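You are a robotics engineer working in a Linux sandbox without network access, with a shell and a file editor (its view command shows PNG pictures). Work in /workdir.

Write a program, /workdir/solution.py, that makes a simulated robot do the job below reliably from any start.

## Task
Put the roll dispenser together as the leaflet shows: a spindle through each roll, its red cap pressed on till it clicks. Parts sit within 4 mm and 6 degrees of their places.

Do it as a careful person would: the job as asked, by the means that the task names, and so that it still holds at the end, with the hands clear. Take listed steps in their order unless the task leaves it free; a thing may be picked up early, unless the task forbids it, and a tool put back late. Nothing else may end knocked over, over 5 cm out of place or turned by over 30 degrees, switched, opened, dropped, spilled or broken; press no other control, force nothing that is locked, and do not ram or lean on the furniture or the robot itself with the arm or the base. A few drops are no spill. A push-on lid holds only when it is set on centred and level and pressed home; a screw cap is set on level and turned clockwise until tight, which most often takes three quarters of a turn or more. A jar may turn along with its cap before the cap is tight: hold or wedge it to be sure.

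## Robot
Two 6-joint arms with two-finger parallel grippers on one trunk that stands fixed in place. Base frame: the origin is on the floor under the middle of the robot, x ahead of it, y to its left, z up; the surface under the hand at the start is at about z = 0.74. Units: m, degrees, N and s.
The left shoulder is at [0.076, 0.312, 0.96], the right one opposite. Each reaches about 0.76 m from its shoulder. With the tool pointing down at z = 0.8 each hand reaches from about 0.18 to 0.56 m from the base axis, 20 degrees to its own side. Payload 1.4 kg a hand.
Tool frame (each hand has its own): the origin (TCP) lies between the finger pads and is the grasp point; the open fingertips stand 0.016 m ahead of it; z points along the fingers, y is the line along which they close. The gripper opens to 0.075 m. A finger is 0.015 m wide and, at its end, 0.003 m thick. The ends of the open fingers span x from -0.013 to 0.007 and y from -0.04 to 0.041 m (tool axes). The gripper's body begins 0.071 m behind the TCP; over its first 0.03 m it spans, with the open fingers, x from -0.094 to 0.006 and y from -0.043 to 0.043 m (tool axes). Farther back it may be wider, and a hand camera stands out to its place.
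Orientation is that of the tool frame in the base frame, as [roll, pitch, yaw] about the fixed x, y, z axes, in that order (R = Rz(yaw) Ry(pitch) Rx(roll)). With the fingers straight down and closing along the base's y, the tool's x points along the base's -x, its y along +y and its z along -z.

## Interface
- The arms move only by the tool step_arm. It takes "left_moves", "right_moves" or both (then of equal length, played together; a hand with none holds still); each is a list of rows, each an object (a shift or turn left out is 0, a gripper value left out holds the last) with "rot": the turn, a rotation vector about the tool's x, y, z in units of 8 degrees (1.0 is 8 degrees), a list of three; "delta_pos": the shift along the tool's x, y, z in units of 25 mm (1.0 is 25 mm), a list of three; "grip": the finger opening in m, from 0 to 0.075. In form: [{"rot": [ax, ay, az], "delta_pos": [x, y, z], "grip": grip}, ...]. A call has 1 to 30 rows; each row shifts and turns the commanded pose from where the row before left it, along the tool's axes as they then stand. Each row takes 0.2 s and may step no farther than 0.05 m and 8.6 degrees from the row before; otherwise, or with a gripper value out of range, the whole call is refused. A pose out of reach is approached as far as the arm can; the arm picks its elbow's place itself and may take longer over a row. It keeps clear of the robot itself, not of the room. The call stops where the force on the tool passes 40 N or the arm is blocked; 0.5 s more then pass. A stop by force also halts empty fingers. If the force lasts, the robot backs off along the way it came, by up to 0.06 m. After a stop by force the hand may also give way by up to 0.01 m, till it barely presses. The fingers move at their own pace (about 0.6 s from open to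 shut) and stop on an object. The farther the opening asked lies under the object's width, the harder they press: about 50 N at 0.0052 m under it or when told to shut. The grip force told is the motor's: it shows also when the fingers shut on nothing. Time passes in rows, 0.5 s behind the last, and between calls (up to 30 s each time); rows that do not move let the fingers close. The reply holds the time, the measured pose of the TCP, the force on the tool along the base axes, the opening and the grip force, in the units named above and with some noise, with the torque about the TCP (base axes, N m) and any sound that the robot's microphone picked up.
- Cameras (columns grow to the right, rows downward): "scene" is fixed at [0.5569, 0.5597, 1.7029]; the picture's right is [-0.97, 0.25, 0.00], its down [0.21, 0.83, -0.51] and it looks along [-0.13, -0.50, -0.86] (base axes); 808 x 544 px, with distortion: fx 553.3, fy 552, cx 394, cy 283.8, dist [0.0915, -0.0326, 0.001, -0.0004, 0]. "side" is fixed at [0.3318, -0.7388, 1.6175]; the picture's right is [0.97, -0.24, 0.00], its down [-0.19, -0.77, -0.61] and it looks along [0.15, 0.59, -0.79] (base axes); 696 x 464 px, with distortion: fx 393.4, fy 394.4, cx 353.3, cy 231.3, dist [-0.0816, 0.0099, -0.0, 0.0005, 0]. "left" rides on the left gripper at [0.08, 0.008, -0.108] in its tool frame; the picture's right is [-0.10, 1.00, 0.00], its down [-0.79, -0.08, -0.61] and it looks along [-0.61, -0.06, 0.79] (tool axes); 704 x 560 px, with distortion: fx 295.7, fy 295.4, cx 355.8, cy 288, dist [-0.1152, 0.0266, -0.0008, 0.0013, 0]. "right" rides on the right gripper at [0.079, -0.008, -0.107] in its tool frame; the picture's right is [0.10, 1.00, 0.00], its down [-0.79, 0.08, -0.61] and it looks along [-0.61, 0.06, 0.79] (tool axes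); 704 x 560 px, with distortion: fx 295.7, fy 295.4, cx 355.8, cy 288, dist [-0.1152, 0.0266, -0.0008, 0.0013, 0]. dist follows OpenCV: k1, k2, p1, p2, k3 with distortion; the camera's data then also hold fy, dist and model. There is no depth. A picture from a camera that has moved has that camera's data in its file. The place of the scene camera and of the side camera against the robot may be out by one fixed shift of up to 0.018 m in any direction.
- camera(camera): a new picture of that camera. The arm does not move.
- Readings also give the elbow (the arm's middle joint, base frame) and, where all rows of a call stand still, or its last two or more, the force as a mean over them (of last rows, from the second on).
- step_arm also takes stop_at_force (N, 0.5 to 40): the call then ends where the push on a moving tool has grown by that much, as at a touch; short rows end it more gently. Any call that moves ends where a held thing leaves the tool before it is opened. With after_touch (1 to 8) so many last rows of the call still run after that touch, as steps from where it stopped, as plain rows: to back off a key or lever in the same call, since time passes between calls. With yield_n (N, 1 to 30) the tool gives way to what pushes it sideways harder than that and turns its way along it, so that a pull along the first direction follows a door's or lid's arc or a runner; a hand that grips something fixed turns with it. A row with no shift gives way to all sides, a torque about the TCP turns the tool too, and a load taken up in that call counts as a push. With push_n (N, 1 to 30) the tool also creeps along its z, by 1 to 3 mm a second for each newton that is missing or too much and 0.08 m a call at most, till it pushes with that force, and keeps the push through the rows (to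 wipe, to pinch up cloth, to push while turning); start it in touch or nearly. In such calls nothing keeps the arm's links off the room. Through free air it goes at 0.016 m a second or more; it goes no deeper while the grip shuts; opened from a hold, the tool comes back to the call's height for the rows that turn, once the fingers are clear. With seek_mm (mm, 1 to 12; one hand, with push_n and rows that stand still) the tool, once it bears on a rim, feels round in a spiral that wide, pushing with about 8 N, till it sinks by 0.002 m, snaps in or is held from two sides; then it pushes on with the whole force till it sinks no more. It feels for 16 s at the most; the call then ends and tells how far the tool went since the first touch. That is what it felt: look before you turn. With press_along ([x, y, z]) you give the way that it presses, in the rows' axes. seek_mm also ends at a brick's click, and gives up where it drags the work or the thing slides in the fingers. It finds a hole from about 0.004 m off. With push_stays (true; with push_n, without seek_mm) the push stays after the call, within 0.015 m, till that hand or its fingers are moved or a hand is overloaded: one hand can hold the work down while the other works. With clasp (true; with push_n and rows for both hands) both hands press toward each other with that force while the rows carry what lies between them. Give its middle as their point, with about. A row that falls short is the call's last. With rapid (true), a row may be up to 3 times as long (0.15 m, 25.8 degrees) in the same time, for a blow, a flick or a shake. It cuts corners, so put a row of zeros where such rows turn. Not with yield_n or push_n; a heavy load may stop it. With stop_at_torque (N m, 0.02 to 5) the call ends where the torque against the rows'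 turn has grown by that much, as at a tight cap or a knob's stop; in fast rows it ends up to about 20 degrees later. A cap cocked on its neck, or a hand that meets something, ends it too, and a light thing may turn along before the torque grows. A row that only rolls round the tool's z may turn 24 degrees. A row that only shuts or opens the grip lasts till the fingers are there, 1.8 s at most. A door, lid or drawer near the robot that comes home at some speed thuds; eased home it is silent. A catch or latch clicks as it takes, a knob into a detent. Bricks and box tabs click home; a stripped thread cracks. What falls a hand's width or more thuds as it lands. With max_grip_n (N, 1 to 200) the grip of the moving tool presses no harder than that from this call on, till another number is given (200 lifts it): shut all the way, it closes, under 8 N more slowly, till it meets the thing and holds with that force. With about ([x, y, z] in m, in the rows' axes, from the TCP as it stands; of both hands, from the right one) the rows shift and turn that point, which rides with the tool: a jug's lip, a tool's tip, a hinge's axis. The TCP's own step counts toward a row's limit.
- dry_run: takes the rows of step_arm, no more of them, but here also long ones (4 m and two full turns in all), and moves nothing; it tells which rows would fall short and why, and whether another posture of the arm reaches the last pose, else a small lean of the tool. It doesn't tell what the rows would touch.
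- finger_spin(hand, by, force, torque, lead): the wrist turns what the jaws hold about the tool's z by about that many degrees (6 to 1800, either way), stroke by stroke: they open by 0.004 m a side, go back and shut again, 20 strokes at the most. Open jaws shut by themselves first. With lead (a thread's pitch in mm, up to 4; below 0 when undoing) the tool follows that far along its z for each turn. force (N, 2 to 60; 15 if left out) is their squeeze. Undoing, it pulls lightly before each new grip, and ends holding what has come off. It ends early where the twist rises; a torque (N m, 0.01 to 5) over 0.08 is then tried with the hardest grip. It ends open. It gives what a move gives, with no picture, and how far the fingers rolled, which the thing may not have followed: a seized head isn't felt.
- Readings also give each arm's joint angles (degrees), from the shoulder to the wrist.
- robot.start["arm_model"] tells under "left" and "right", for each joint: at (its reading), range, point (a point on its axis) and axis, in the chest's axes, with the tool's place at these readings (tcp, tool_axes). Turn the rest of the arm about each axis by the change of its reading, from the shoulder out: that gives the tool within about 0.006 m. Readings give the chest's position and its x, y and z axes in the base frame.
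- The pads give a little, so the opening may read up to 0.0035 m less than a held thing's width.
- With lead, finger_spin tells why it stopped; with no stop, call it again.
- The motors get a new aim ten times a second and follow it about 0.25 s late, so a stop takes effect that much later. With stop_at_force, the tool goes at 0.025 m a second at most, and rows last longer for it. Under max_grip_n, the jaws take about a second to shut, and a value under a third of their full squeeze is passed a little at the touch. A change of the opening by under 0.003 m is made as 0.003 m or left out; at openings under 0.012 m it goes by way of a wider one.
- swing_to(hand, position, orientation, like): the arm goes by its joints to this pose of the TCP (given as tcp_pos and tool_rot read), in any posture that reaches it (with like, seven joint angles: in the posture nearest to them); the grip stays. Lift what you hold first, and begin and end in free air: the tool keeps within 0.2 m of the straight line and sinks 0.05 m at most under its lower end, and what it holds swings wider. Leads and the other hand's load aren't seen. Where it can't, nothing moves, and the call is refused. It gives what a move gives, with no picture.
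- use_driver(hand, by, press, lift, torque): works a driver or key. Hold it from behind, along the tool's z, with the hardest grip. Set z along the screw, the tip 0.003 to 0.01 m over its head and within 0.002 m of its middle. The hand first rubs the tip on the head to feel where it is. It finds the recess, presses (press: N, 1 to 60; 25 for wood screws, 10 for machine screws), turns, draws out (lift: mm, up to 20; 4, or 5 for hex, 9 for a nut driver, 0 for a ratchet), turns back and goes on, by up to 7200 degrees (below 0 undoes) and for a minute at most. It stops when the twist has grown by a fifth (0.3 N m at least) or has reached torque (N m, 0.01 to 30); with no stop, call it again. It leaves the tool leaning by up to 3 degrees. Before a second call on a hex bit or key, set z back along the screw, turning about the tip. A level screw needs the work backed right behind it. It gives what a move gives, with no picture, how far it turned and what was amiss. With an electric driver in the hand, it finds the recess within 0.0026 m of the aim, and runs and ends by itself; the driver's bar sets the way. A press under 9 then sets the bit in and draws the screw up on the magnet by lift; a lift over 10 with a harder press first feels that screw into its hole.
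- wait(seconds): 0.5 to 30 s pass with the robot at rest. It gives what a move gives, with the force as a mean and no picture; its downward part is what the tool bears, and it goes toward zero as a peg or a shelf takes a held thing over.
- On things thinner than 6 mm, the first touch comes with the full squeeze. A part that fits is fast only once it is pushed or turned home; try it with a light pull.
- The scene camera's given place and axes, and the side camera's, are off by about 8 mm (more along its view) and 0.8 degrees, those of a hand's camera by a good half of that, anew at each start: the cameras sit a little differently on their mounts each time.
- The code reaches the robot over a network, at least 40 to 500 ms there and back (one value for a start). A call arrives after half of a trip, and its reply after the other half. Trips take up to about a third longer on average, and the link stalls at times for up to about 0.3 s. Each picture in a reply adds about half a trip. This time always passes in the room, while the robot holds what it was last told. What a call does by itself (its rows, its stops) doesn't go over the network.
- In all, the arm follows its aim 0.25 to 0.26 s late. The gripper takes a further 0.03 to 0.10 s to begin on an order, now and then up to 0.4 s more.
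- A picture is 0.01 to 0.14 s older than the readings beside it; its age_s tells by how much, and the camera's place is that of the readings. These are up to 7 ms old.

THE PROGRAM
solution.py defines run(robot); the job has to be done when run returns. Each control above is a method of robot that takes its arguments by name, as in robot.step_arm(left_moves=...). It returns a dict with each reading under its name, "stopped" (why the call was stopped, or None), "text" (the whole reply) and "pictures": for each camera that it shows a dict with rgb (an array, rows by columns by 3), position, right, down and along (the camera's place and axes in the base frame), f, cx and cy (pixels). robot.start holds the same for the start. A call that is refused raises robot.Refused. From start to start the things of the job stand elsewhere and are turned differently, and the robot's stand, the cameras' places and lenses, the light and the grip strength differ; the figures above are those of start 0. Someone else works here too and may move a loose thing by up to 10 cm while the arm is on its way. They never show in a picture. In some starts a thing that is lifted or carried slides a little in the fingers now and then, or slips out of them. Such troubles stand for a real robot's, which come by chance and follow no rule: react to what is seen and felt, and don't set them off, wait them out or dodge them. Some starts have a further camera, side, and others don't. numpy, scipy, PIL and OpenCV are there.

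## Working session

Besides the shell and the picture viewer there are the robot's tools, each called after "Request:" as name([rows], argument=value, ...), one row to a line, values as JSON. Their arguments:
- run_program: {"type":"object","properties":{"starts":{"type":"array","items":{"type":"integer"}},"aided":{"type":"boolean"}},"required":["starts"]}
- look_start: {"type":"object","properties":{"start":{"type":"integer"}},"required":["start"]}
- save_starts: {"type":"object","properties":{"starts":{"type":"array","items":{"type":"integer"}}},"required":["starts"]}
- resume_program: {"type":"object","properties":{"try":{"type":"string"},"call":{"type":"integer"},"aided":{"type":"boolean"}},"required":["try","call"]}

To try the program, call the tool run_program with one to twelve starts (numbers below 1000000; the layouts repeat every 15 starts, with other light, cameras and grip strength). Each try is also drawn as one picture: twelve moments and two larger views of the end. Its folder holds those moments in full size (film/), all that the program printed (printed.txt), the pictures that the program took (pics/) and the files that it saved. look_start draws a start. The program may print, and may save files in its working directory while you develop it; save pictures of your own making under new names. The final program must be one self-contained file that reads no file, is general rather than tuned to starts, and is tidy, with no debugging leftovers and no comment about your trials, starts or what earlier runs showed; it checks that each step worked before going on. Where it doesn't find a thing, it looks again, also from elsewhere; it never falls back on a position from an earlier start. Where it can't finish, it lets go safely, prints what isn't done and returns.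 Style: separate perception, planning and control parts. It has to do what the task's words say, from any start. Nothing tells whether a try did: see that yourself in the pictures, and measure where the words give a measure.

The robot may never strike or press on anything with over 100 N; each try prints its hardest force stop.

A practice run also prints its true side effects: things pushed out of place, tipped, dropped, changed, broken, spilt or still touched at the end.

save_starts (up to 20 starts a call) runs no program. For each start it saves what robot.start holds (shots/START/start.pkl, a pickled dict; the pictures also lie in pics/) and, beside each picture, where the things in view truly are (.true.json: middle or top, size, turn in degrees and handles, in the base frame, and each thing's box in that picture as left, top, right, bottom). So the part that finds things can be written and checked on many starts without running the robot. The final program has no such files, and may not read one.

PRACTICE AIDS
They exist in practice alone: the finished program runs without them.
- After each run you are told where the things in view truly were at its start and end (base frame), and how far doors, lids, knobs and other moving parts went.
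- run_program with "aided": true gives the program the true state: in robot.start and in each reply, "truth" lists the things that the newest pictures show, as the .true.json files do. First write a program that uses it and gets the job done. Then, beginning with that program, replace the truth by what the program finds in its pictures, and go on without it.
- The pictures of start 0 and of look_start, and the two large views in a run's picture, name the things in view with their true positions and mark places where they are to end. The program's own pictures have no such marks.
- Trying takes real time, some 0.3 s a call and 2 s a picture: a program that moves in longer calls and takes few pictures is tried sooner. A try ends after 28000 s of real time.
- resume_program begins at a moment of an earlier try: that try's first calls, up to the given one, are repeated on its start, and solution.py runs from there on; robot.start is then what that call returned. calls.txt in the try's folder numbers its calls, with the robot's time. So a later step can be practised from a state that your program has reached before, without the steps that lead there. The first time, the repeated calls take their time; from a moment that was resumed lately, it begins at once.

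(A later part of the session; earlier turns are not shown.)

```bash
cd /workdir; cat src/k_job.py
```

```text
# ======================================================================================
# The job
# ======================================================================================
MOST_STEPS, MOST_FAILURES = 70, 6
# How far a part may lie off its place: at first, and in the end. The part of the frame's weight that a hand bears.
WELL_PLACED, JUST_PLACED, FRAME_SHARE = 2.5 * MM, 3.2 * MM, 7.5
PRESSES, HARD_PRESSES = (4, 8, 12, 16, 19, 22, 25, 28), (32, 36, 40)
SPINDLE_ENDS = ((-SPINDLE_HALF, 0, 0), (KNOB_FACE, 0, 0))
BAR_HOLES = ((-0.09, 0, 0), (0.09, 0, 0))
# The bar is a little higher than it is wide, which the jaws' opening shows.
BAR_ON_ITS_SIDE = 0.0204
Step = namedtuple('Step', 'title work')


class Job(Handler):
    """Does the leaflet's steps in their order, always the first one that isn't done."""

    def __init__(self, robot):
        super().__init__(robot)
        self.site, self.adjusted = None, dict.fromkeys(ROLLS + SPINDLES, 0)

    def open_steps(self):
        belief = self.belief
        lost = [name for name in ('frame', *belief.fallen) if not belief.knows(name)]
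        steps = [Step(f'finding the {name}', functools.partial(self.find, name)) for name in lost]
        if not self.frame_is_placed():
            steps.append(Step('setting up the frame', self.place_frame))
        for cradle, name in enumerate(ROLLS):
            if not belief.seated([name], cradle):
                steps.append(Step(f'laying in the {name}', functools.partial(self.seat_roll, cradle)))
            steps += self.adjustments(cradle, WELL_PLACED, most_tries=3)
        for names, work in ((SPINDLES, self.fit_spindle), (CAPS, self.fit_cap)):
            steps += [Step(f'fitting {name}', work) for name in names[3 - len(self.open_cradles(names)):]]
        if belief.parent.get('bar') != 'frame':
            steps.append(Step('fitting the guide bar', self.fit_bar))
        return steps + [step for cradle in range(3) for step in self.adjustments(cradle, JUST_PLACED)]

    def off_place(self, cradle, limit):
        """The roll or the spindle of a cradle, where it lies farther than this from its place along the axis."""
        belief = self.belief
        roll, spindle = belief.seated([ROLLS[cradle]], cradle), belief.seated(SPINDLES, cradle)
        return ([roll] * bool(roll and abs(belief.local[roll][0, 3]) > limit)
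                + [spindle] * bool(spindle and belief.local[spindle][0, 3] > SPINDLE_HOME + max(limit, 3 * MM)))

    def adjustments(self, cradle, limit, most_tries=np.inf):
        return [Step(f'bringing the {name} to its place', functools.partial(self.adjust, name, cradle))
                for name in self.off_place(cradle, limit) if self.adjusted[name] < most_tries]

    def open_cradles(self, names):
        return [cradle for cradle in range(3) if not self.belief.seated(names, cradle)]

    def unfitted(self, names):
        """Those of the things that aren't in the frame yet; it looks for one if it knows of none."""
        names = [name for name in names if self.belief.parent.get(name) != 'frame']
        if not names:
            raise Trouble('a part sits in the wrong place on the frame')
        if not any(map(self.belief.knows, names)):
            self.find(names[0])
        return [name for name in names if self.belief.knows(name)]

    def run(self):
        failures, checked = Counter(), False
        self.attempt(self.begin)
        for _ in range(MOST_STEPS):
            steps = self.open_steps()
            step = steps[0] if steps else Step('the last look', self.inspect)
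            if checked and not steps or failures[step.title] >= MOST_FAILURES:
                break
            worked = self.attempt(step.work)
            if not worked:
                failures[step.title] += 1
                self.clear_hands()
                self.attempt(self.take_stock)
            checked = worked and not steps
        self.clear_hands()
        left = dict.fromkeys(step.title for step in self.open_steps())
        print('Not done: ' + ', '.join(left) if left else 'The dispenser is put together.')

    @staticmethod
    def attempt(work, *arguments):
        """Returns whether the work went through; no fault may end the program with the hands in the work."""
        try:
            work(*arguments)
            return True
        except Exception as trouble:
            print(f'Setback: {trouble}')
            return False

    def begin(self):
        for camera in (*self.fixed_cameras, *HANDS):
            picture = self.robot.start['pictures'][camera]
            self.eyes.see(camera, picture, self.arms.reading(camera) if camera in HANDS else None)
        self.look_from_afar()
        self.survey()
        self.look_from_afar()
        self.need('frame', 'rest', *ROLLS, 'bar', *CAPS)

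    def inspect(self):
        self.look_over(self.belief.pose('frame')[:3, 3])
        self.look_from_afar()

    def take_stock(self):
        """After a setback; whatever has fallen then needs a near look."""
        for camera in self.fixed_cameras:
            self.look(camera)
        for name in self.belief.fallen:
            self.belief.forget(name)

    def clear_hands(self):
        """Lets go of what is only held fast, lays down what is carried, and takes the hands out of the way."""
        hands = sorted(HANDS, key=lambda hand: bool(self.belief.load(hand)))
        for action, hand in itertools.product((self.empty_hand, self.park), hands):
            self.attempt(action, hand)

    def empty_hand(self, hand):
        belief, name = self.belief, self.belief.load(hand)
        self.arms.exert({hand: NO_PUSH})
        if name and name != 'frame' and belief.knows('frame'):
            try:
                return self.lay_down(hand, spot_station(belief, name, [belief.pose('frame')]))
            except Trouble:
                name = belief.load(hand)
        if name:
            self.set_down_here(hand, name)
        if name or belief.pose(hand)[2, 3] < TABLE + 0.075:
            self.let_go(hand, float(np.clip(belief.opening[hand] + 0.012, END_RELEASE, OPEN)))
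        return None

    def set_down_here(self, hand, name):
        """Lowers the load till it touches what is under it."""
        belief, start = self.belief, self.belief.pose(hand)
        drop = belief.pose(name)[2, 3] - stance(name)[2, 3]
        belief.let_fall(name)
        for depth in np.arange(0.01, drop + 0.01, 0.01):
            self.arms.line(hand, shifted(start, EZ * -min(depth, drop)), speed=0.05)
            if self.arms.miss(hand, shifted(start, EZ * -min(depth, drop))) > 5 * MM:
                break

    def in_frame(self, name):
        return self.belief.relative(name, 'frame')[0]

    def fix_to_frame(self, name, place):
        self.belief.put(name, 'frame', place, spread((2.5, 1, 1), 0.6))

    def line_up(self, hand, place, camera, points, sag=0.0):
        """Brings the load, which may sag in the fingers by some degrees, to a place on the frame by sight."""
        belief, checked = self.belief, False
        for _ in range(4):
            self.go(hand, self.tool_at(hand, place), beside_other=camera != hand)
            load = belief.load(hand)
            belief.loosen(load, sag ** 2 * grip_play(belief.local[load], (1, 0.1, 0.5), (0.1, 1, 0.25)))
            if not self.look(camera, ['frame']) & {'frame', *belief.children('frame')} and not checked:
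                self.find('frame')
                checked = True
            self.need('frame')
            if self.load_miss(hand, place, points) < 0.008:
                return self.settle_load(hand, place, 1.5 * MM, points)
        raise Trouble(f'the {belief.load(hand)} does not line up with the frame')

    def tool_at(self, hand, place):
        return self.tool_for(hand, self.belief.pose('frame') @ place)

    def load_miss(self, hand, place, points=((0, 0, 0),)):
        """How far the worst of these points of the load is from where the place on the frame would have it."""
        return norm(apply(self.in_frame(self.belief.load(hand)), points) - apply(place, points), axis=1).max()

    def settle_load(self, hand, place, tolerance, points=((0, 0, 0),)):
        held = apply(self.belief.local[self.belief.load(hand)], points)
        self.arms.settle(hand, self.tool_at(hand, place), tolerance, held)

    def feel_for(self, hand, across, is_in):
        """Rubs a load that bears on a rim round in ever wider circles, till it is in."""
        for radius in (2.5 * MM, 4.5 * MM):
            if not is_in():
                tool, angles = self.belief.pose(hand), np.arange(13) * np.pi / 6
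                circle = np.c_[np.cos(angles), np.sin(angles)] @ self.belief.pose('frame')[:3, across].T * radius
                self.arms.line(hand, *(shifted(tool, shift) for shift in circle), tool, speed=0.025)

    def route_on_frame(self, hand, station):
        return inverse(self.belief.pose('frame')) @ self.route(hand, station)

    # ---- the frame ----
    def frame_is_placed(self):
        if self.site is None or not self.belief.knows('frame'):
            return False
        twist = twist_between(self.site, self.belief.pose('frame'))
        return bool(self.belief.children('frame')) or norm(twist[:2]) < 0.03 and abs(twist[5]) < 8 * DEG

    def place_frame(self):
        """Brings the frame nearer to its site, or shifts a thing that is in its way."""
        belief = self.belief
        if self.site is None:
            self.site = belief.pose('frame') if belief.children('frame') else choose_site(belief)
            return
        slide = plan_slide(belief, self.site)
        if slide.in_the_way:
            self.shift(slide.in_the_way[0], slide.way)
            return
        hand = self.take('frame', *FITTING['frame'], lambda: [slide_station(plan_slide(belief, self.site))])
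        slide = plan_slide(belief, self.site)
        grasp = hand and belief.relative(hand, 'frame')[0]
        choice = hand and not slide.in_the_way and keep_grasp(belief, hand, grasp, [slide_station(slide)])
        if not choice:
            self.site = None
            raise Trouble('the frame cannot be slid to its site')
        self.slide_frame(hand, slide_station(slide).places[choice.picks[0], ::-1])

    def slide_frame(self, hand, way):
        """The hand bears most of the weight, while the far edge stays on the table."""
        belief, arms = self.belief, self.arms
        belief.grasped('frame', hand)
        local = belief.local['frame']
        tools = way @ inverse(local)
        arms.exert({hand: Push(EZ * FRAME_SHARE, local[:3, 3] * (0, 0.55, 0))})
        arms.line(hand, *shifted(tools, EZ * 0.003), speed=0.06)
        arms.settle(hand, shifted(tools[-1], EZ * 0.003), 4 * MM, TOOL_POINTS)
        arms.exert({hand: NO_PUSH})
        arms.line(hand, flat_pose(0, 0, tools[-1, 2, 3] - belief.pose(hand)[2, 3], 0) @ belief.pose(hand), ease=True)
        belief.laid_down('frame')
        self.let_go(hand, HOLDS['frame'].opening)
        self.confirm(hand, 'frame')

    # ---- the rolls ----
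    def seat_roll(self, cradle):
        belief, arms, name = self.belief, self.arms, ROLLS[cradle]

        def station():
            return seat_station(belief, name, on_axis(cradle, up=0.002))
        hand = self.fetch(name, lambda: [station()])
        seat, above = self.route_on_frame(hand, station())
        self.line_up(hand, above, hand, ((-0.1, 0, 0), (0.1, 0, 0)))
        for height, speed in ((0.022, 0.06), (0.008, 0.05), (-0.002, 0.04)):
            arms.line(hand, self.tool_at(hand, shifted(seat, EZ * height)), speed=speed)
            if self.load_miss(hand, shifted(seat, EZ * height), ((-0.1, 0, 0), (0.1, 0, 0))) > 9 * MM:
                arms.line(hand, self.tool_at(hand, above))
                raise Trouble(f'the {name} does not go down into its cradle')
        self.leave(hand, name, cradle)

    def leave(self, hand, name, cradle):
        """Lets go of a roll or a spindle that lies in its cradle."""
        x = self.in_frame(name)[0, 3]
        self.fix_to_frame(name, on_axis(cradle, x if name in ROLLS else max(x, SPINDLE_STOP)))
        self.let_go(hand, ROLL_RELEASE if name in ROLLS else END_RELEASE)
        self.confirm(hand, name)

    def adjust(self, name, cradle):
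        """Moves a roll or a spindle along its cradle."""
        belief = self.belief
        self.adjusted[name] += 1
        hand = self.take(name, *FITTING[name], lambda: [])
        if hand:
            way = belief.pose('frame')[:3, 0] * ((0.0 if name in ROLLS else SPINDLE_STOP) - belief.local[name][0, 3])
            belief.grasped(name, hand)
            tool = shifted(belief.pose(hand), way + EZ * 0.5 * MM)
            self.arms.line(hand, tool, speed=0.02)
            self.arms.settle(hand, tool, 1 * MM if name in ROLLS else 2 * MM)
            self.leave(hand, name, cradle)
        if name in self.off_place(cradle, JUST_PLACED):
            raise Trouble(f'the {name} is not at its place yet')

    # ---- the spindles ----
    def choose_part(self, names, station):
        """The part and the cradle that go together most easily; where none do, it makes room."""
        belief = self.belief
        for _ in range(4):
            parts = self.unfitted(names)
            pairs = list(itertools.product(parts, self.open_cradles(names)))
            choices = [choose_grasp(belief, *FITTING[name], [pick_station(belief, name), station(belief, name, cradle)])
                       for name, cradle in pairs]
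            if any(choices):
                return min(zip(choices, pairs), key=lambda entry: entry[0].cost if entry[0] else np.inf)[1]
            frame = belief.pose('frame')
            movable = loose_things(belief) + belief.children('rest')
            blocking = [name for name in movable if in_lanes(belief, frame, name)]
            targets = [station(belief, parts[0], cradle) for cradle in self.open_cradles(names)]
            targets = [target for target in targets if choose_grasp(belief, *FITTING[parts[0]], [target])]
            if targets:
                self.shift(parts[0], [frame], targets[:1])
            elif blocking:
                self.shift(blocking[0], [frame])
        raise Trouble(f'the {names[0].split()[0]}s cannot be brought to the frame')

    def fit_spindle(self):
        belief = self.belief
        name, cradle = self.choose_part(SPINDLES, lane_station)
        self.fetch(name, lambda: [lane_station(belief, name, cradle)])
        for aside in (0, 15, -15, 0):
            lane, through = Lane(*self.route_on_frame('right', lane_station(belief, name, cradle))), False
            self.aim_spindle(lane, aside)
            try:
                through = self.enter(lane) and self.push_home(lane)
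            finally:
                if not through and belief.load('right'):
                    self.draw_out(lane)
            if through:
                belief.loosen(ROLLS[cradle], spread((3, 0, 0), 0))
                belief.loosen('frame', lying(2, 0.7))
                return self.leave('right', name, cradle)
        raise Trouble('the spindle does not go through its roll')

    def aim_spindle(self, lane, aside):
        """The left hand's camera finds the tip from the caps' side, then across its last view, till two views agree."""
        belief, name = self.belief, self.belief.load('right')

        def rays(azimuths, tilts):
            return downward(heading(belief.pose('frame')) + np.array(azimuths) * DEG, tilts)
        if not (self.watch_tip(lane, rays((aside - 10, aside, aside + 10), (48, 55, 62)))
                or self.watch_tip(lane, rays(range(-40, 41, 20), (40, 50, 60, 68)))):
            raise Trouble('the left hand finds no place to watch from')
        self.line_up('right', lane.raised, 'left', SPINDLE_ENDS, sag=4)
        for _ in range(3):
            tip = apply(belief.local[name], SPINDLE_ENDS[0])
            last = unit(apply(belief.pose('right'), tip) - belief.pose('camera left')[:3, 3])
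            others = rays(range(-90, 91, 15), (12, 24, 36, 48))
            if self.watch_tip(lane, others[others @ last < np.cos(27 * DEG)]):
                self.line_up('right', lane.raised, 'left', SPINDLE_ENDS)
            if norm(apply(belief.local[name], SPINDLE_ENDS[0]) - tip) < 6 * MM:
                break

    def watch_tip(self, lane, rays):
        """Returns whether the left hand found a view along one of the rays, clear of the right hand's way."""
        belief = self.belief
        points = [*apply(lane.raised, SPINDLE_ENDS), *lattice((0, WALL), CRADLES, [AXIS_HEIGHT])]
        places = lane.home, lane.before_far_slot, lane.deep, lane.midway, lane.raised
        targets, tools = apply(belief.pose('frame'), points), [self.tool_at('right', place) for place in places]
        postures = belief.joints_for('right', [*tools, backed(tools[0], HOVER), belief.pose('right')])[0]
        view = plan_view(belief, ['left'], targets, rays, (0.22, 0.26, 0.3), postures)
        if view:
            self.go(*view, OPEN, beside_other=True)
        return view is not None

    def slide(self, place, speed=0.025):
        """Moves the spindle; returns whether it got there. Where its tip bumps, the hand lags and nods."""
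        try:
            self.arms.line('right', self.tool_at('right', place), speed=speed)
        except Crowded:
            self.park('left')
            self.arms.line('right', self.tool_at('right', place), speed=speed)
        tip, knob = apply(self.in_frame(self.belief.load('right')), SPINDLE_ENDS) - apply(place, SPINDLE_ENDS)
        return knob[0] < 4.5 * MM and abs(tip[1]) < 8 * MM and tip[2] > -8 * MM

    def enter(self, lane):
        """Returns whether the tip went through the near wall and along the roll's core."""
        self.slide(lane.start, 0.05)
        self.settle_load('right', lane.start, 1.5 * MM, SPINDLE_ENDS)
        return (all(map(self.slide, (lane.in_slot, lane.sunk, lane.at_core, lane.entered)))
                and all(self.slide(place, 0.06) for place in (lane.midway, lane.deep, lane.before_far_slot)))

    def push_home(self, lane):
        """Returns whether the tip found the far slot; where it bumps, it backs off and aims a little aside."""
        for aside, up in ((0, 0), (0, 4), (3.5, 2), (-3.5, 2), (0, 8), (0, -4)):
            before, *steps = (with_tip_moved(place, np.array([0, aside, up]) * MM) for place in lane[3:0:-1])
            self.settle_load('right', before, 2 * MM, SPINDLE_ENDS)
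            if all(map(self.slide, steps)):
                self.slide(shifted(lane.home, EX * (SPINDLE_STOP - SPINDLE_HOME - 0.002)))
                return True
            self.arms.line('right', self.tool_at('right', lane.before_far_slot), speed=0.04, ease=True)
            self.look('left')
        return False

    def draw_out(self, lane):
        x = self.in_frame(self.belief.load('right'))[0, 3]
        places = [place for place in lane[:-2] if place[0, 3] > x] + [lane.start, lane.raised]
        self.arms.line('right', *(self.tool_at('right', place) for place in places), speed=0.06, ease=True)

    # ---- the caps ----
    def fit_cap(self):
        belief = self.belief
        for name in self.unfitted(CAPS):
            self.tell_mouth(name)
        name, cradle = self.choose_part(CAPS, cap_station)
        spindle = belief.seated(SPINDLES, cradle)
        self.fetch(name, lambda: [cap_station(belief, name, cradle)])
        if self.in_frame(name)[0, 3] > CAP_START:
            self.go('left', self.tool_at('left', self.route_on_frame('left', cap_station(belief, name, cradle))[-1]))
        self.hold_knob(spindle)
        clicked = self.press_cap(name, cradle, spindle)
        self.let_go('right', END_RELEASE)
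        belief.loosen('frame', lying(6, 2))
        if not clicked:
            belief.mouth_votes[name] = 0.0
            raise Trouble('the cap does not click on')
        self.confirm('left', name)

    def hold_knob(self, spindle):
        """The right hand holds the spindle against the push."""
        belief = self.belief
        ready = self.approach(spindle, lambda _: any_grasp(belief, *FITTING[spindle], [pick_station(belief, spindle)]))
        if ready is None:
            raise Trouble('the right hand cannot reach the knob')
        self.close_in(*ready, spindle)
        belief.loosen(spindle, spread((1, 0.7, 0.7), 0.3))

    def press_cap(self, name, cradle, spindle):
        """Returns whether the cap clicked on; the left hand has then let go of it."""
        belief, arms = self.belief, self.arms
        home, start, above = self.route_on_frame('left', cap_station(belief, name, cradle))
        self.go('left', self.tool_at('left', above), beside_other=True)
        for aside, up in ((0, 0), (0, 0), (0, 3), (0, -3), (3, 0), (-3, 0)):
            arms.line('left', self.tool_at('left', start), speed=0.05, ease=True)
            seen = self.look('left', ['frame'])
            if name not in seen or not seen & {'frame', *belief.children('frame')}:
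                break
            x = self.in_frame(spindle)[0, 3]
            tip = on_axis(cradle, x - SPINDLE_HALF)[:3, 3] + np.array([0, aside, up]) * MM
            near, on = (pose(tip + EX * way, home[:3, :3]) for way in (-CAP_HALF - 0.006, -0.001))
            arms.line('left', self.tool_at('left', near), speed=0.03)
            self.settle_load('left', near, 0.8 * MM)
            if self.push_on(name, on):
                self.fix_to_frame(name, on_axis(cradle, x + CAP_HOME - SPINDLE_HOME))
                self.let_go('left', END_RELEASE)
                return True
        arms.line('left', self.tool_at('left', start), self.tool_at('left', above), speed=0.05, ease=True)
        return False

    def push_on(self, name, place):
        """Slides the cap onto the tip and presses ever harder; returns whether it clicked."""
        belief, arms = self.belief, self.arms
        clicks, knob, axis = arms.clicks, belief.pose('right')[:3, 3], belief.pose('frame')[:3, 0]

        def shortfall():
            return place[0, 3] - self.in_frame(name)[0, 3] + (belief.pose('right')[:3, 3] - knob) @ axis

        def pushes(force):
            return {'left': Push(axis * force, belief.local[name][:3, 3]), 'right': Push(-axis * force, np.zeros(3))}
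        arms.line('left', self.tool_at('left', place), speed=0.02)
        self.feel_for('left', [1, 2], lambda: shortfall() < 4.5 * MM)
        if shortfall() > 6.5 * MM:
            return False
        hardest = max((force for force in HARD_PRESSES if arms.have_room(pushes(force))), default=HARD_PRESSES[0])
        for force in [force for force in PRESSES if arms.can_keep(pushes(force))] + [hardest]:
            if arms.clicks > clicks or arms.exert(pushes(force), sharply=force == hardest):
                break
        arms.exert(dict.fromkeys(HANDS, NO_PUSH))
        return arms.clicks > clicks

    # ---- the guide bar ----
    def fit_bar(self):
        belief, arms = self.belief, self.arms
        hand = self.fetch('bar', lambda: [seat_station(belief, 'bar', BAR_SEAT)])
        if belief.opening[hand] > BAR_ON_ITS_SIDE:
            self.lay_down(hand, tipping_station(belief, 'bar'))
            raise Trouble('the guide bar lay on its side')
        seat, above = self.route_on_frame(hand, seat_station(belief, 'bar', BAR_SEAT))
        self.line_up(hand, above, hand, BAR_HOLES)

        def height():
            return apply(self.in_frame('bar'), BAR_HOLES)[:, 2].max() - seat[2, 3]
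        for x, y in ((0, 0), (0, 0), (3, 0), (-3, 0), (0, 3), (0, -3)):
            near, over, on = (shifted(seat, np.array([x, y, z]) * MM) for z in (26, 21, 5))
            arms.line(hand, self.tool_at(hand, near), speed=0.05, ease=True)
            self.look(hand)
            arms.line(hand, self.tool_at(hand, over), speed=0.03)
            self.settle_load(hand, over, 0.8 * MM, BAR_HOLES)
            arms.line(hand, self.tool_at(hand, on), speed=0.025)
            self.feel_for(hand, [0, 1], lambda: height() < 10.5 * MM)
            if height() < 10.5 * MM:
                arms.line(hand, shifted(belief.pose(hand), EZ * -(height() + 0.002)), speed=0.025)
                self.look(hand)
                if height() < 7 * MM:
                    self.fix_to_frame('bar', BAR_SEAT)
                    self.let_go(hand, BAR_RELEASE)
                    self.confirm(hand, 'bar')
                    return
        arms.line(hand, self.tool_at(hand, above), ease=True)
        raise Trouble('the guide bar does not go onto its pegs')
```

```bash
cd /workdir; cat src/j_hands.py; cat src/x_dev.py
```

```text
# ======================================================================================
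# Control: looking, taking and laying down
# ======================================================================================
PARKING = {hand: pose((0.27, 0.42 * SIDE[hand], 0.97), TOOL_DOWN) for hand in HANDS}
SURVEY = [(hand, pose((x, y * SIDE[hand], z), tool_turn(*np.multiply(angles, (SIDE[hand], 1, SIDE[hand])) * DEG)))
          for hand in ('right', 'left')
          for x, y, z, *angles in ((0.36, 0.36, 0.95, 0, 10, 0), (0.40, 0.12, 0.93, -25, 20, 50))]


class Handler:
    """The skills that all steps of the job share."""

    def __init__(self, robot):
        self.robot, self.belief = robot, Belief()
        self.eyes, self.arms = Eyes(self.belief), Arms(robot, self.belief)
        self.fixed_cameras = [name for name in FIXED_CAMERAS if name in robot.start['pictures']]

    # ---- moving ----
    def go(self, hand, tool, opening=None, beside_other=False):
        """Brings a hand to a pose; the other one makes way unless they are to work together."""
        belief, arms, other = self.belief, self.arms, OTHER[hand]
        if arms.miss(hand, tool) < 0.015 and (opening is None or abs(opening - belief.opening[hand]) < 3 * MM):
            return arms.settle(hand, tool, points=TOOL_POINTS)
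        if not beside_other and norm(belief.pose(other)[:2, 3] - tool[:2, 3]) < 0.33:
            self.park(other)
        way = arms.way_to(hand, tool, opening)
        if way is None and not beside_other:
            self.park(other)
            way = arms.way_to(hand, tool, opening)
        if way is None:
            raise Trouble(f'the {hand} hand has no clear way')
        try:
            return arms.travel(hand, way, opening)
        except Crowded:
            if beside_other or arms.miss(other, PARKING[other]) < 0.03:
                raise
            self.park(other)
            return self.go(hand, tool, opening, beside_other=True)

    def park(self, hand):
        """Takes an empty hand out of the way; where the other arm hems it in, that one goes first."""
        try:
            self.retire(hand)
        except Crowded:
            self.retire(OTHER[hand])
            self.retire(hand)

    def retire(self, hand):
        if self.arms.miss(hand, PARKING[hand]) > 0.03 and not self.belief.load(hand):
            way = self.arms.way_to(hand, PARKING[hand])
            self.arms.travel(hand, way or [self.arms.joints_for(hand, PARKING[hand])], speed=0.19 if way else 0.08)

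    def back_off(self, hand, distance=HOVER):
        """Draws the fingers back as far as the joints allow, or else upward."""
        tool = self.belief.pose(hand)
        ways = [[backed(tool, along), shifted(backed(tool, along), EZ * up)]
                for along, up in ((distance, 0), (0.03, distance - 0.03), (0.0, distance), (0.03, 0))]
        rooms = [min(self.belief.joints_for(hand, way)[1].min(), 0) for way in ways]
        self.arms.line(hand, *ways[np.argmax(rooms)], ease=True)

    # ---- looking ----
    def look(self, camera, wanted=()):
        """Returns the things seen. A hand may still be coming to rest, so its picture is retaken if it doesn't fit."""
        seen = self.glance(camera, wanted, camera in HANDS)
        if seen is None:
            self.arms.rest(2)
            seen = self.glance(camera, wanted, False)
        return seen

    def glance(self, camera, wanted, choosy):
        picture = self.robot.camera(camera=camera)['pictures'][camera]
        return self.eyes.see(camera, picture, self.arms.reading(camera) if camera in HANDS else None, wanted, choosy)

    def look_from_afar(self):
        for hand in HANDS:
            self.park(hand)
        return set().union(*map(self.look, self.fixed_cameras))

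    def free_hands(self):
        return [hand for hand in HANDS if not self.belief.load(hand)]

    def look_at(self, targets, rays, wanted=(), distances=(0.2, 0.26, 0.32)):
        """Looks at some points with a free hand's camera, along one of the rays."""
        view = plan_view(self.belief, self.free_hands(), np.array(targets), rays, distances)
        if view is None:
            return set()
        self.go(*view, OPEN)
        return self.look(view[0], wanted)

    def look_over(self, point, wanted=(), tilts=(15, 35), distances=(0.26, 0.32)):
        """Looks down on the table round a point."""
        targets = np.r_[point[:2], TABLE] + np.vstack([np.zeros(3), lattice((-0.1, 0.1), (-0.1, 0.1), [0])])
        return self.look_at(targets, downward(np.arange(8) * np.pi / 4, tilts), wanted, distances)

    def survey(self, wanted=None):
        """Looks over the table with each free hand, which also shows how its joints' readings are off."""
        for hand, tool in SURVEY:
            if hand in self.free_hands() and not (wanted and self.belief.knows(wanted)):
                if self.belief.joints_for(hand, tool)[1] > 0 and Space(self.belief, hand).hand_gaps(tool, OPEN) > 0.02:
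                    self.go(hand, tool, OPEN)
                    self.look(hand)

    def find(self, name):
        """Looks for a thing that isn't where it was believed to be, from one place after another."""
        belief = self.belief
        if (self.look_for_fallen if name in belief.fallen else self.look_for_moved)(name):
            return
        belief.forget(name)
        self.look_from_afar()
        self.survey(name)
        if not belief.knows(name):
            belief.let_fall(name)
            raise Trouble(f'the {name} is nowhere to be seen')

    def look_for_moved(self, name):
        """Returns whether it saw the thing; a part on the frame counts as there till its place shows empty."""
        belief = self.belief
        if any(name in self.look(camera, [name]) for camera in self.fixed_cameras):
            return True
        place = belief.pose(name)[:3, 3] if belief.knows(name) else belief.lost_at.get(name)
        return place is not None and name in self.look_over(place, [name]) or belief.parent.get(name) == 'frame'

    def look_for_fallen(self, name):
        """The same for a part that may lie anyhow: the far cameras only tell where to take a near look."""
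        belief = self.belief
        belief.forget(name)
        self.look_from_afar()
        belief.forget(name)
        seen_at, fell_at = belief.lost_at[name], belief.fallen[name]
        for place, tilts in ((seen_at, (0, 15)), (fell_at, (25,)), (seen_at, (35, 50))):
            belief.lost_at[name] = place
            if name in self.look_over(place, [name], tilts, (0.33, 0.38)):
                return True
        return False

    def confirm(self, hand, name):
        """Returns whether a near look shows a thing, and else finds it; a loose cap may then stand on end."""
        if name in self.look(hand, [name]):
            return True
        if name in CAPS and self.belief.parent.get(name) is None:
            self.belief.let_fall(name)
        self.find(name)
        return False

    def need(self, *names):
        for name in names:
            if not self.belief.knows(name):
                self.find(name)

    def tell_mouth(self, name):
        """Looks at a loose cap's ends till it is plain which one is open."""
        belief = self.belief
        for tilts in ((50, 60), (35, 45), (55, 65)):
            if name not in lying_about(belief, CAPS) or belief.mouth_votes[name] >= 0.6:
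                return
            cap = belief.pose(name)
            azimuths = heading(cap) + np.array([-20, 0, 20, 160, 180, 200]) * DEG
            self.look_at([cap[:3, 3]], downward(azimuths, tilts), [name])
        belief.mouth_votes[name] = max(belief.mouth_votes[name], 0.6 * belief.knows(name))

    # ---- taking ----
    def approach(self, name, plan):
        """Hovers over a thing till the plan, given the last one, agrees with what the hand's camera shows."""
        belief, choice, looked, doubted = self.belief, None, None, False
        for _ in range(7):
            self.tell_mouth(name)
            self.need(name, 'frame')
            choice = plan(choice)
            if choice is None:
                return None
            tool = pick_station(belief, name).places[choice.picks[0], 0] @ choice.grasp
            if looked == choice.hand and self.arms.miss(choice.hand, backed(tool, HOVER)) < 0.012:
                return choice.hand, tool
            self.go(choice.hand, backed(tool, HOVER), pick_station(belief, name).opening)
            looked = choice.hand
            if doubted:
                self.look(choice.hand, [name])
            else:
                doubted = not self.confirm(choice.hand, name)
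        raise Trouble(f'the {name} does not stay where it is seen')

    def take(self, name, hands, grasps, targets, choose=choose_grasp):
        """Grips a thing in a way that suits the stations that it goes to; returns the hand, or None if none does."""
        belief = self.belief

        def plan(last):
            stations = [pick_station(belief, name), *targets()]
            kept = last and keep_grasp(belief, last.hand, last.grasp, stations)
            return kept or choose(belief, hands, grasps, stations)
        ready = self.approach(name, plan)
        if ready is None:
            return None
        hand, tool = ready
        self.close_in(hand, tool, name)
        return hand

    def close_in(self, hand, tool, name):
        """Goes down onto a thing and shuts the fingers on it; where a finger lands on it, it looks and aims anew."""
        belief, arms, hold = self.belief, self.arms, HOLDS[name]
        place, opening, down = belief.pose(name)[:3, 3], belief.opening[hand], self.descend(hand, tool)
        if not down and name in self.look(hand, [name]) and norm(belief.pose(name)[:3, 3] - place) < 0.012:
            down = self.descend(hand, shifted(tool, belief.pose(name)[:3, 3] - place))
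        if down and -4 * MM < arms.grip(hand, 0.0, hold.force) - hold.width < 3 * MM:
            return
        self.let_go(hand, opening)
        raise Trouble(f'the {hand} hand did not get hold of the {name}')

    def descend(self, hand, tool):
        """Returns whether the open fingers got down to the pose freely; if not, it draws them back a little."""
        arms, near = self.arms, backed(tool, 0.03)
        arms.line(hand, near, speed=0.07)
        arms.settle(hand, near, 3 * MM)
        arms.line(hand, tool, speed=0.06)
        if arms.miss(hand, tool) < 7 * MM:
            arms.settle(hand, tool)
            if arms.thrust(hand) < 15:
                return True
        arms.line(hand, near, ease=True)
        return False

    def lift(self, hand, name, height=0.06):
        self.belief.grasped(name, hand)
        tool = self.belief.pose(hand)
        if self.belief.joints_for(hand, shifted(tool, EZ * height))[1] > 0:
            self.arms.line(hand, shifted(tool, EZ * 0.02), shifted(tool, EZ * height), speed=0.07)
        else:
            self.arms.line(hand, shifted(backed(tool, 0.01), EZ * 0.01), backed(tool, height), speed=0.07)

    def fetch(self, name, targets):
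        """Takes a thing up for fitting; one that lies awkwardly is first laid down elsewhere."""
        for _ in range(3):
            hand = self.take(name, *FITTING[name], targets)
            if hand:
                self.lift(hand, name)
                return hand
            self.shift(name, [self.belief.pose('frame')], targets())
        raise Trouble(f'no grasp fits the {name}')

    def shift(self, name, sites, targets=()):
        """Lays a thing on its side at a free spot that is clear of the frame's work at the sites."""
        on_end = stands_on_end(self.belief, name)

        def station():
            return tipping_station(self.belief, name) if on_end else spot_station(self.belief, name, sites, targets)
        spots = station()
        hand = self.take(name, HANDS, TIPPING if on_end else SHIFTING[name], lambda: [spots], any_grasp)
        if hand:
            self.lift(hand, name)
            self.lay_down(hand, station())
        else:
            self.hook(name)

    def hook(self, name):
        """Draws a thing that no grasp reaches nearer with the shut fingers."""
        for step in range(3):
            plan = plan_hook(self.belief, name)
            if plan is None:
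                raise Trouble(f'the {name} is out of reach')
            hand, first, last = plan
            if step and self.arms.miss(hand, backed(first, HOVER)) < 0.012:
                break
            self.go(hand, backed(first, HOVER), OPEN)
            self.look(hand, [name])
        self.go(hand, backed(first, HOVER), OPEN)
        self.arms.grip(hand, 0.0)
        self.arms.line(hand, backed(first, 0.03), first, speed=0.05)
        self.arms.settle(hand, first)
        self.arms.line(hand, last, speed=0.04)
        self.arms.line(hand, shifted(last, (first - last)[:3, 3] * 0.1))
        self.back_off(hand)
        self.belief.forget(name)
        self.find(name)

    # ---- laying down ----
    def route(self, hand, station):
        """The station's row of poses that suits the way in which the hand holds its load."""
        name = self.belief.load(hand)
        choice = keep_grasp(self.belief, hand, upright_grasp(self.belief.local[name]), [station])
        if choice is None:
            raise Trouble(f'the {name} cannot be brought there as it is held')
        return station.places[choice.picks[0]]

    def tool_for(self, hand, place):
        """The tool's pose that brings its load to a place."""
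        return place @ upright_grasp(self.belief.local[self.belief.load(hand)])

    def lay_down(self, hand, spots):
        belief, name = self.belief, self.belief.load(hand)
        spot, above = self.route(hand, spots)
        self.go(hand, self.tool_for(hand, above))
        self.look(hand)
        self.arms.line(hand, self.tool_for(hand, shifted(spot, EZ * 0.012)))
        self.arms.line(hand, self.tool_for(hand, shifted(spot, EZ * -0.002)), speed=0.04)
        belief.laid_down(name)
        self.let_go(hand, spots.opening)
        self.confirm(hand, name)

    def let_go(self, hand, opening):
        self.arms.grip(hand, opening)
        self.back_off(hand)
import pickle, time, os, traceback
np.set_printoptions(precision=1, suppress=True, linewidth=200)
TW = np.array([MM]*3+[DEG]*3)
KIND={'dispenser frame':['frame'],'spindle rest':['rest'],'food bag refill':['green roll'],'cling film refill':['white roll'],'baking paper refill':['brown roll'],'guide bar':['bar'],'spindle':list(SPINDLES),'end cap':list(CAPS)}
TRACE = open('trace.txt', 'w')
def say(*a):
    print(*a, file=TRACE, flush=True)
class Recorder:
    def __init__(self, robot):
        self.robot, self.start, self.Refused, self.calls = robot, robot.start, robot.Refused, 0
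        self.file = open('log.pkl', 'wb'); pickle.dump(('start', {}, robot.start), self.file); self.truth = robot.start.get('truth')
    def __getattr__(self, name):
        def call(**kw):
            r = getattr(self.robot, name)(**kw); self.calls += 1
            pickle.dump((name, kw, r), self.file); self.file.flush()
            if name == 'camera': self.truth = r.get('truth')
            return r
        return call
def short(n): return n.replace('spindle ', 's').replace(' roll', '').replace('ap ', '')
def compare(B, TR, names=THINGS):
    out = []
    for n in names:
        if not B.knows(n): out.append(short(n)+':-'); continue
        T = B.pose(n); c = [t for t in TR or [] if n in KIND.get(t['name'], []) and 'centre' in t]
        if not c: out.append('%s:(%d,%d,%d/%d)' % (short(n), *(T[:3, 3]/MM).round(), round(heading(T)/DEG))); continue
        t = min(c, key=lambda t: norm(t['centre'][:2]-T[:2, 3])); yaw = t['yaw']-(90 if n in SPINDLES+CAPS else 0)
        d = (apply(T, (0, 0, .029 if n == 'frame' else .012 if n == 'rest' else 0))-t['centre'])/MM
        out.append('%s:%d,%d,%d/%d' % (short(n), *d.round(), round(wrap(heading(T)/DEG-yaw, 180 if n in ROLLS+('bar', 'rest') else 360))))
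    return ' '.join(out)
def stack():
    return [f.name for f in traceback.extract_stack() if f.filename.endswith('solution.py') or f.filename == '<string>']
class DevArms(Arms):
    drop = None   # rows of carrying left till the load is let fall
    def play(self, aims, grips=None, **options):
        try:
            hand = next(iter(aims)); load = self.belief.load(hand)
            if self.drop is not None and load and load != 'frame' and len(aims) == 1 and not grips and not norm(self.push[hand].force):
                own = aims[hand]
                if self.drop >= len(own): self.drop -= len(own)
                else:
                    k = self.drop; self.drop = None
                    if k > 27: super().play({hand: own[:k - 5]}); own = own[k - 5:]; k = 5
                    rows = self.rows(hand, own[:k + 2]); rows[k]['grip'] = min(OPEN, self.belief.opening[hand] + 0.016)
                    self.take(self.robot.step_arm(**{hand + '_moves': rows})); self.aim[hand] = self.belief.read_joints[hand]
                    self.take(self.robot.wait(seconds=0.5))
                    say('DROP', load, 'at', (self.belief.pose(load)[:3, 3] / MM).round())
                    self.belief.opening[hand] = 0.0
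                    self.check_loads()
            return super().play(aims, grips, **options)
        finally:
            r, B = self.reply, self.belief
            for h in aims:
                load = B.load(h); rel = ''
                if load and load != 'frame' and B.knows('frame'):
                    T = B.relative(load, 'frame')[0]
                    if norm(T[:3, 3]) < 0.32:
                        rel = 'on frame %s %s' % (apply(T, (-.133, 0, 0) if load in SPINDLES else (-.09, 0, 0) if load not in CAPS else (0, 0, 0))/MM, apply(T, (.111, 0, 0))/MM if load in SPINDLES else apply(T, (.09, 0, 0))/MM if load not in CAPS else T[:3, 0]/DEG)
                say('  %d t%.0f %s %s n%d at%s F%s w%.1f lead%s push%.0f' % (self.robot.calls, r['time'], '>'.join([f.name for f in traceback.extract_stack()][-4:-1]), h[0].upper(), len(aims[h]), (B.pose(h)[:3, 3]/MM).round().astype(int), np.round(r[h+'_wrist_force']).astype(int), r[h+'_width']/MM, np.round(self.spare_lead(h)/DEG).astype(int), norm(self.push[h].force)), rel, r['stopped'] or '', r.get('heard') or '')
class DevJob(Job):
    def __init__(self, robot):
        super().__init__(Recorder(robot))
        self.arms = DevArms(self.robot, self.belief)
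        self.steps_run = 0
    def state(self):
        return ({k: v for k, v in self.belief.__dict__.items() if k != 'shapes'}, {k: v for k, v in self.eyes.__dict__.items() if k != 'belief'},
                {'aim': self.arms.aim, 'push': {h: tuple(p) for h, p in self.arms.push.items()}}, {k: v for k, v in self.__dict__.items() if k not in ('robot', 'belief', 'eyes', 'arms') and not callable(v)})
    def load(self, path):
        b, e, a, j = pickle.load(open(path, 'rb')); self.belief.__dict__.update(b); self.eyes.__dict__.update(e); self.arms.aim = a['aim']; self.__dict__.update(j)
        self.begin = lambda: None
    def glance(self, camera, wanted, choosy):
        picture = self.robot.camera(camera=camera)['pictures'][camera]
        pickle.dump(self.state()+(wanted,), open('pre%d.pkl' % self.robot.calls, 'wb'))
        before, t = set(self.belief.known()), time.process_time()
        seen = self.eyes.see(camera, picture, self.arms.reading(camera) if camera in HANDS else None, wanted, choosy)
        if seen is None: say('%d RETAKE %s %.1fs' % (self.robot.calls, camera, time.process_time()-t)); return None
        B = self.belief; lost = [n for n in before if not B.knows(n)]
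        say('%d LOOK %s by %s %.1fs' % (self.robot.calls, camera, traceback.extract_stack()[-3].name, time.process_time()-t), compare(B, self.robot.truth, [n for n in THINGS if n in seen and n != 'leaflet']),
            *(['MISSED', n] for n in wanted if n not in seen), *(['LOST', n] for n in lost))
        return seen
    def attempt(self, work, *a):
        try:
            work(*a); return True
        except Exception as trouble:
            say('TROUBLE', repr(trouble), [f.name for f in traceback.extract_tb(trouble.__traceback__)]); print('Setback', repr(trouble), 'call', self.robot.calls)
            if not isinstance(trouble, Trouble): say(traceback.format_exc())
            self.troubles = getattr(self, 'troubles', 0) + 1
            if self.troubles > MOST_TROUBLES: raise Enough(str(trouble))
            return False
def traced(name):
    def method(self, *a, **k):
        pickle.dump(self.state(), open('step%d.pkl' % self.robot.calls, 'wb'))
        say('==== %s%s after call %d t%.0f' % (name, a, self.robot.calls, self.arms.reply['time']))
        return getattr(Job, name)(self, *a, **k)
    return method
for _name in ('look_for_fallen', 'place_frame', 'seat_roll', 'adjust', 'fit_spindle', 'fit_cap', 'fit_bar', 'inspect'):
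    setattr(DevJob, _name, traced(_name))
RESUME, MOST_TROUBLES = None, 9
class Enough(Exception): pass
def run(robot):
    job = DevJob(robot)
    if RESUME: job.load(RESUME)
    try: job.run()
    except Exception: traceback.print_exc(limit=-5); say(traceback.format_exc())
    say('END', job.robot.calls, compare(job.belief, job.robot.truth))
    for n in job.belief.children('frame'): say('   ', n, job.belief.local[n][:3, 3]/MM)
```

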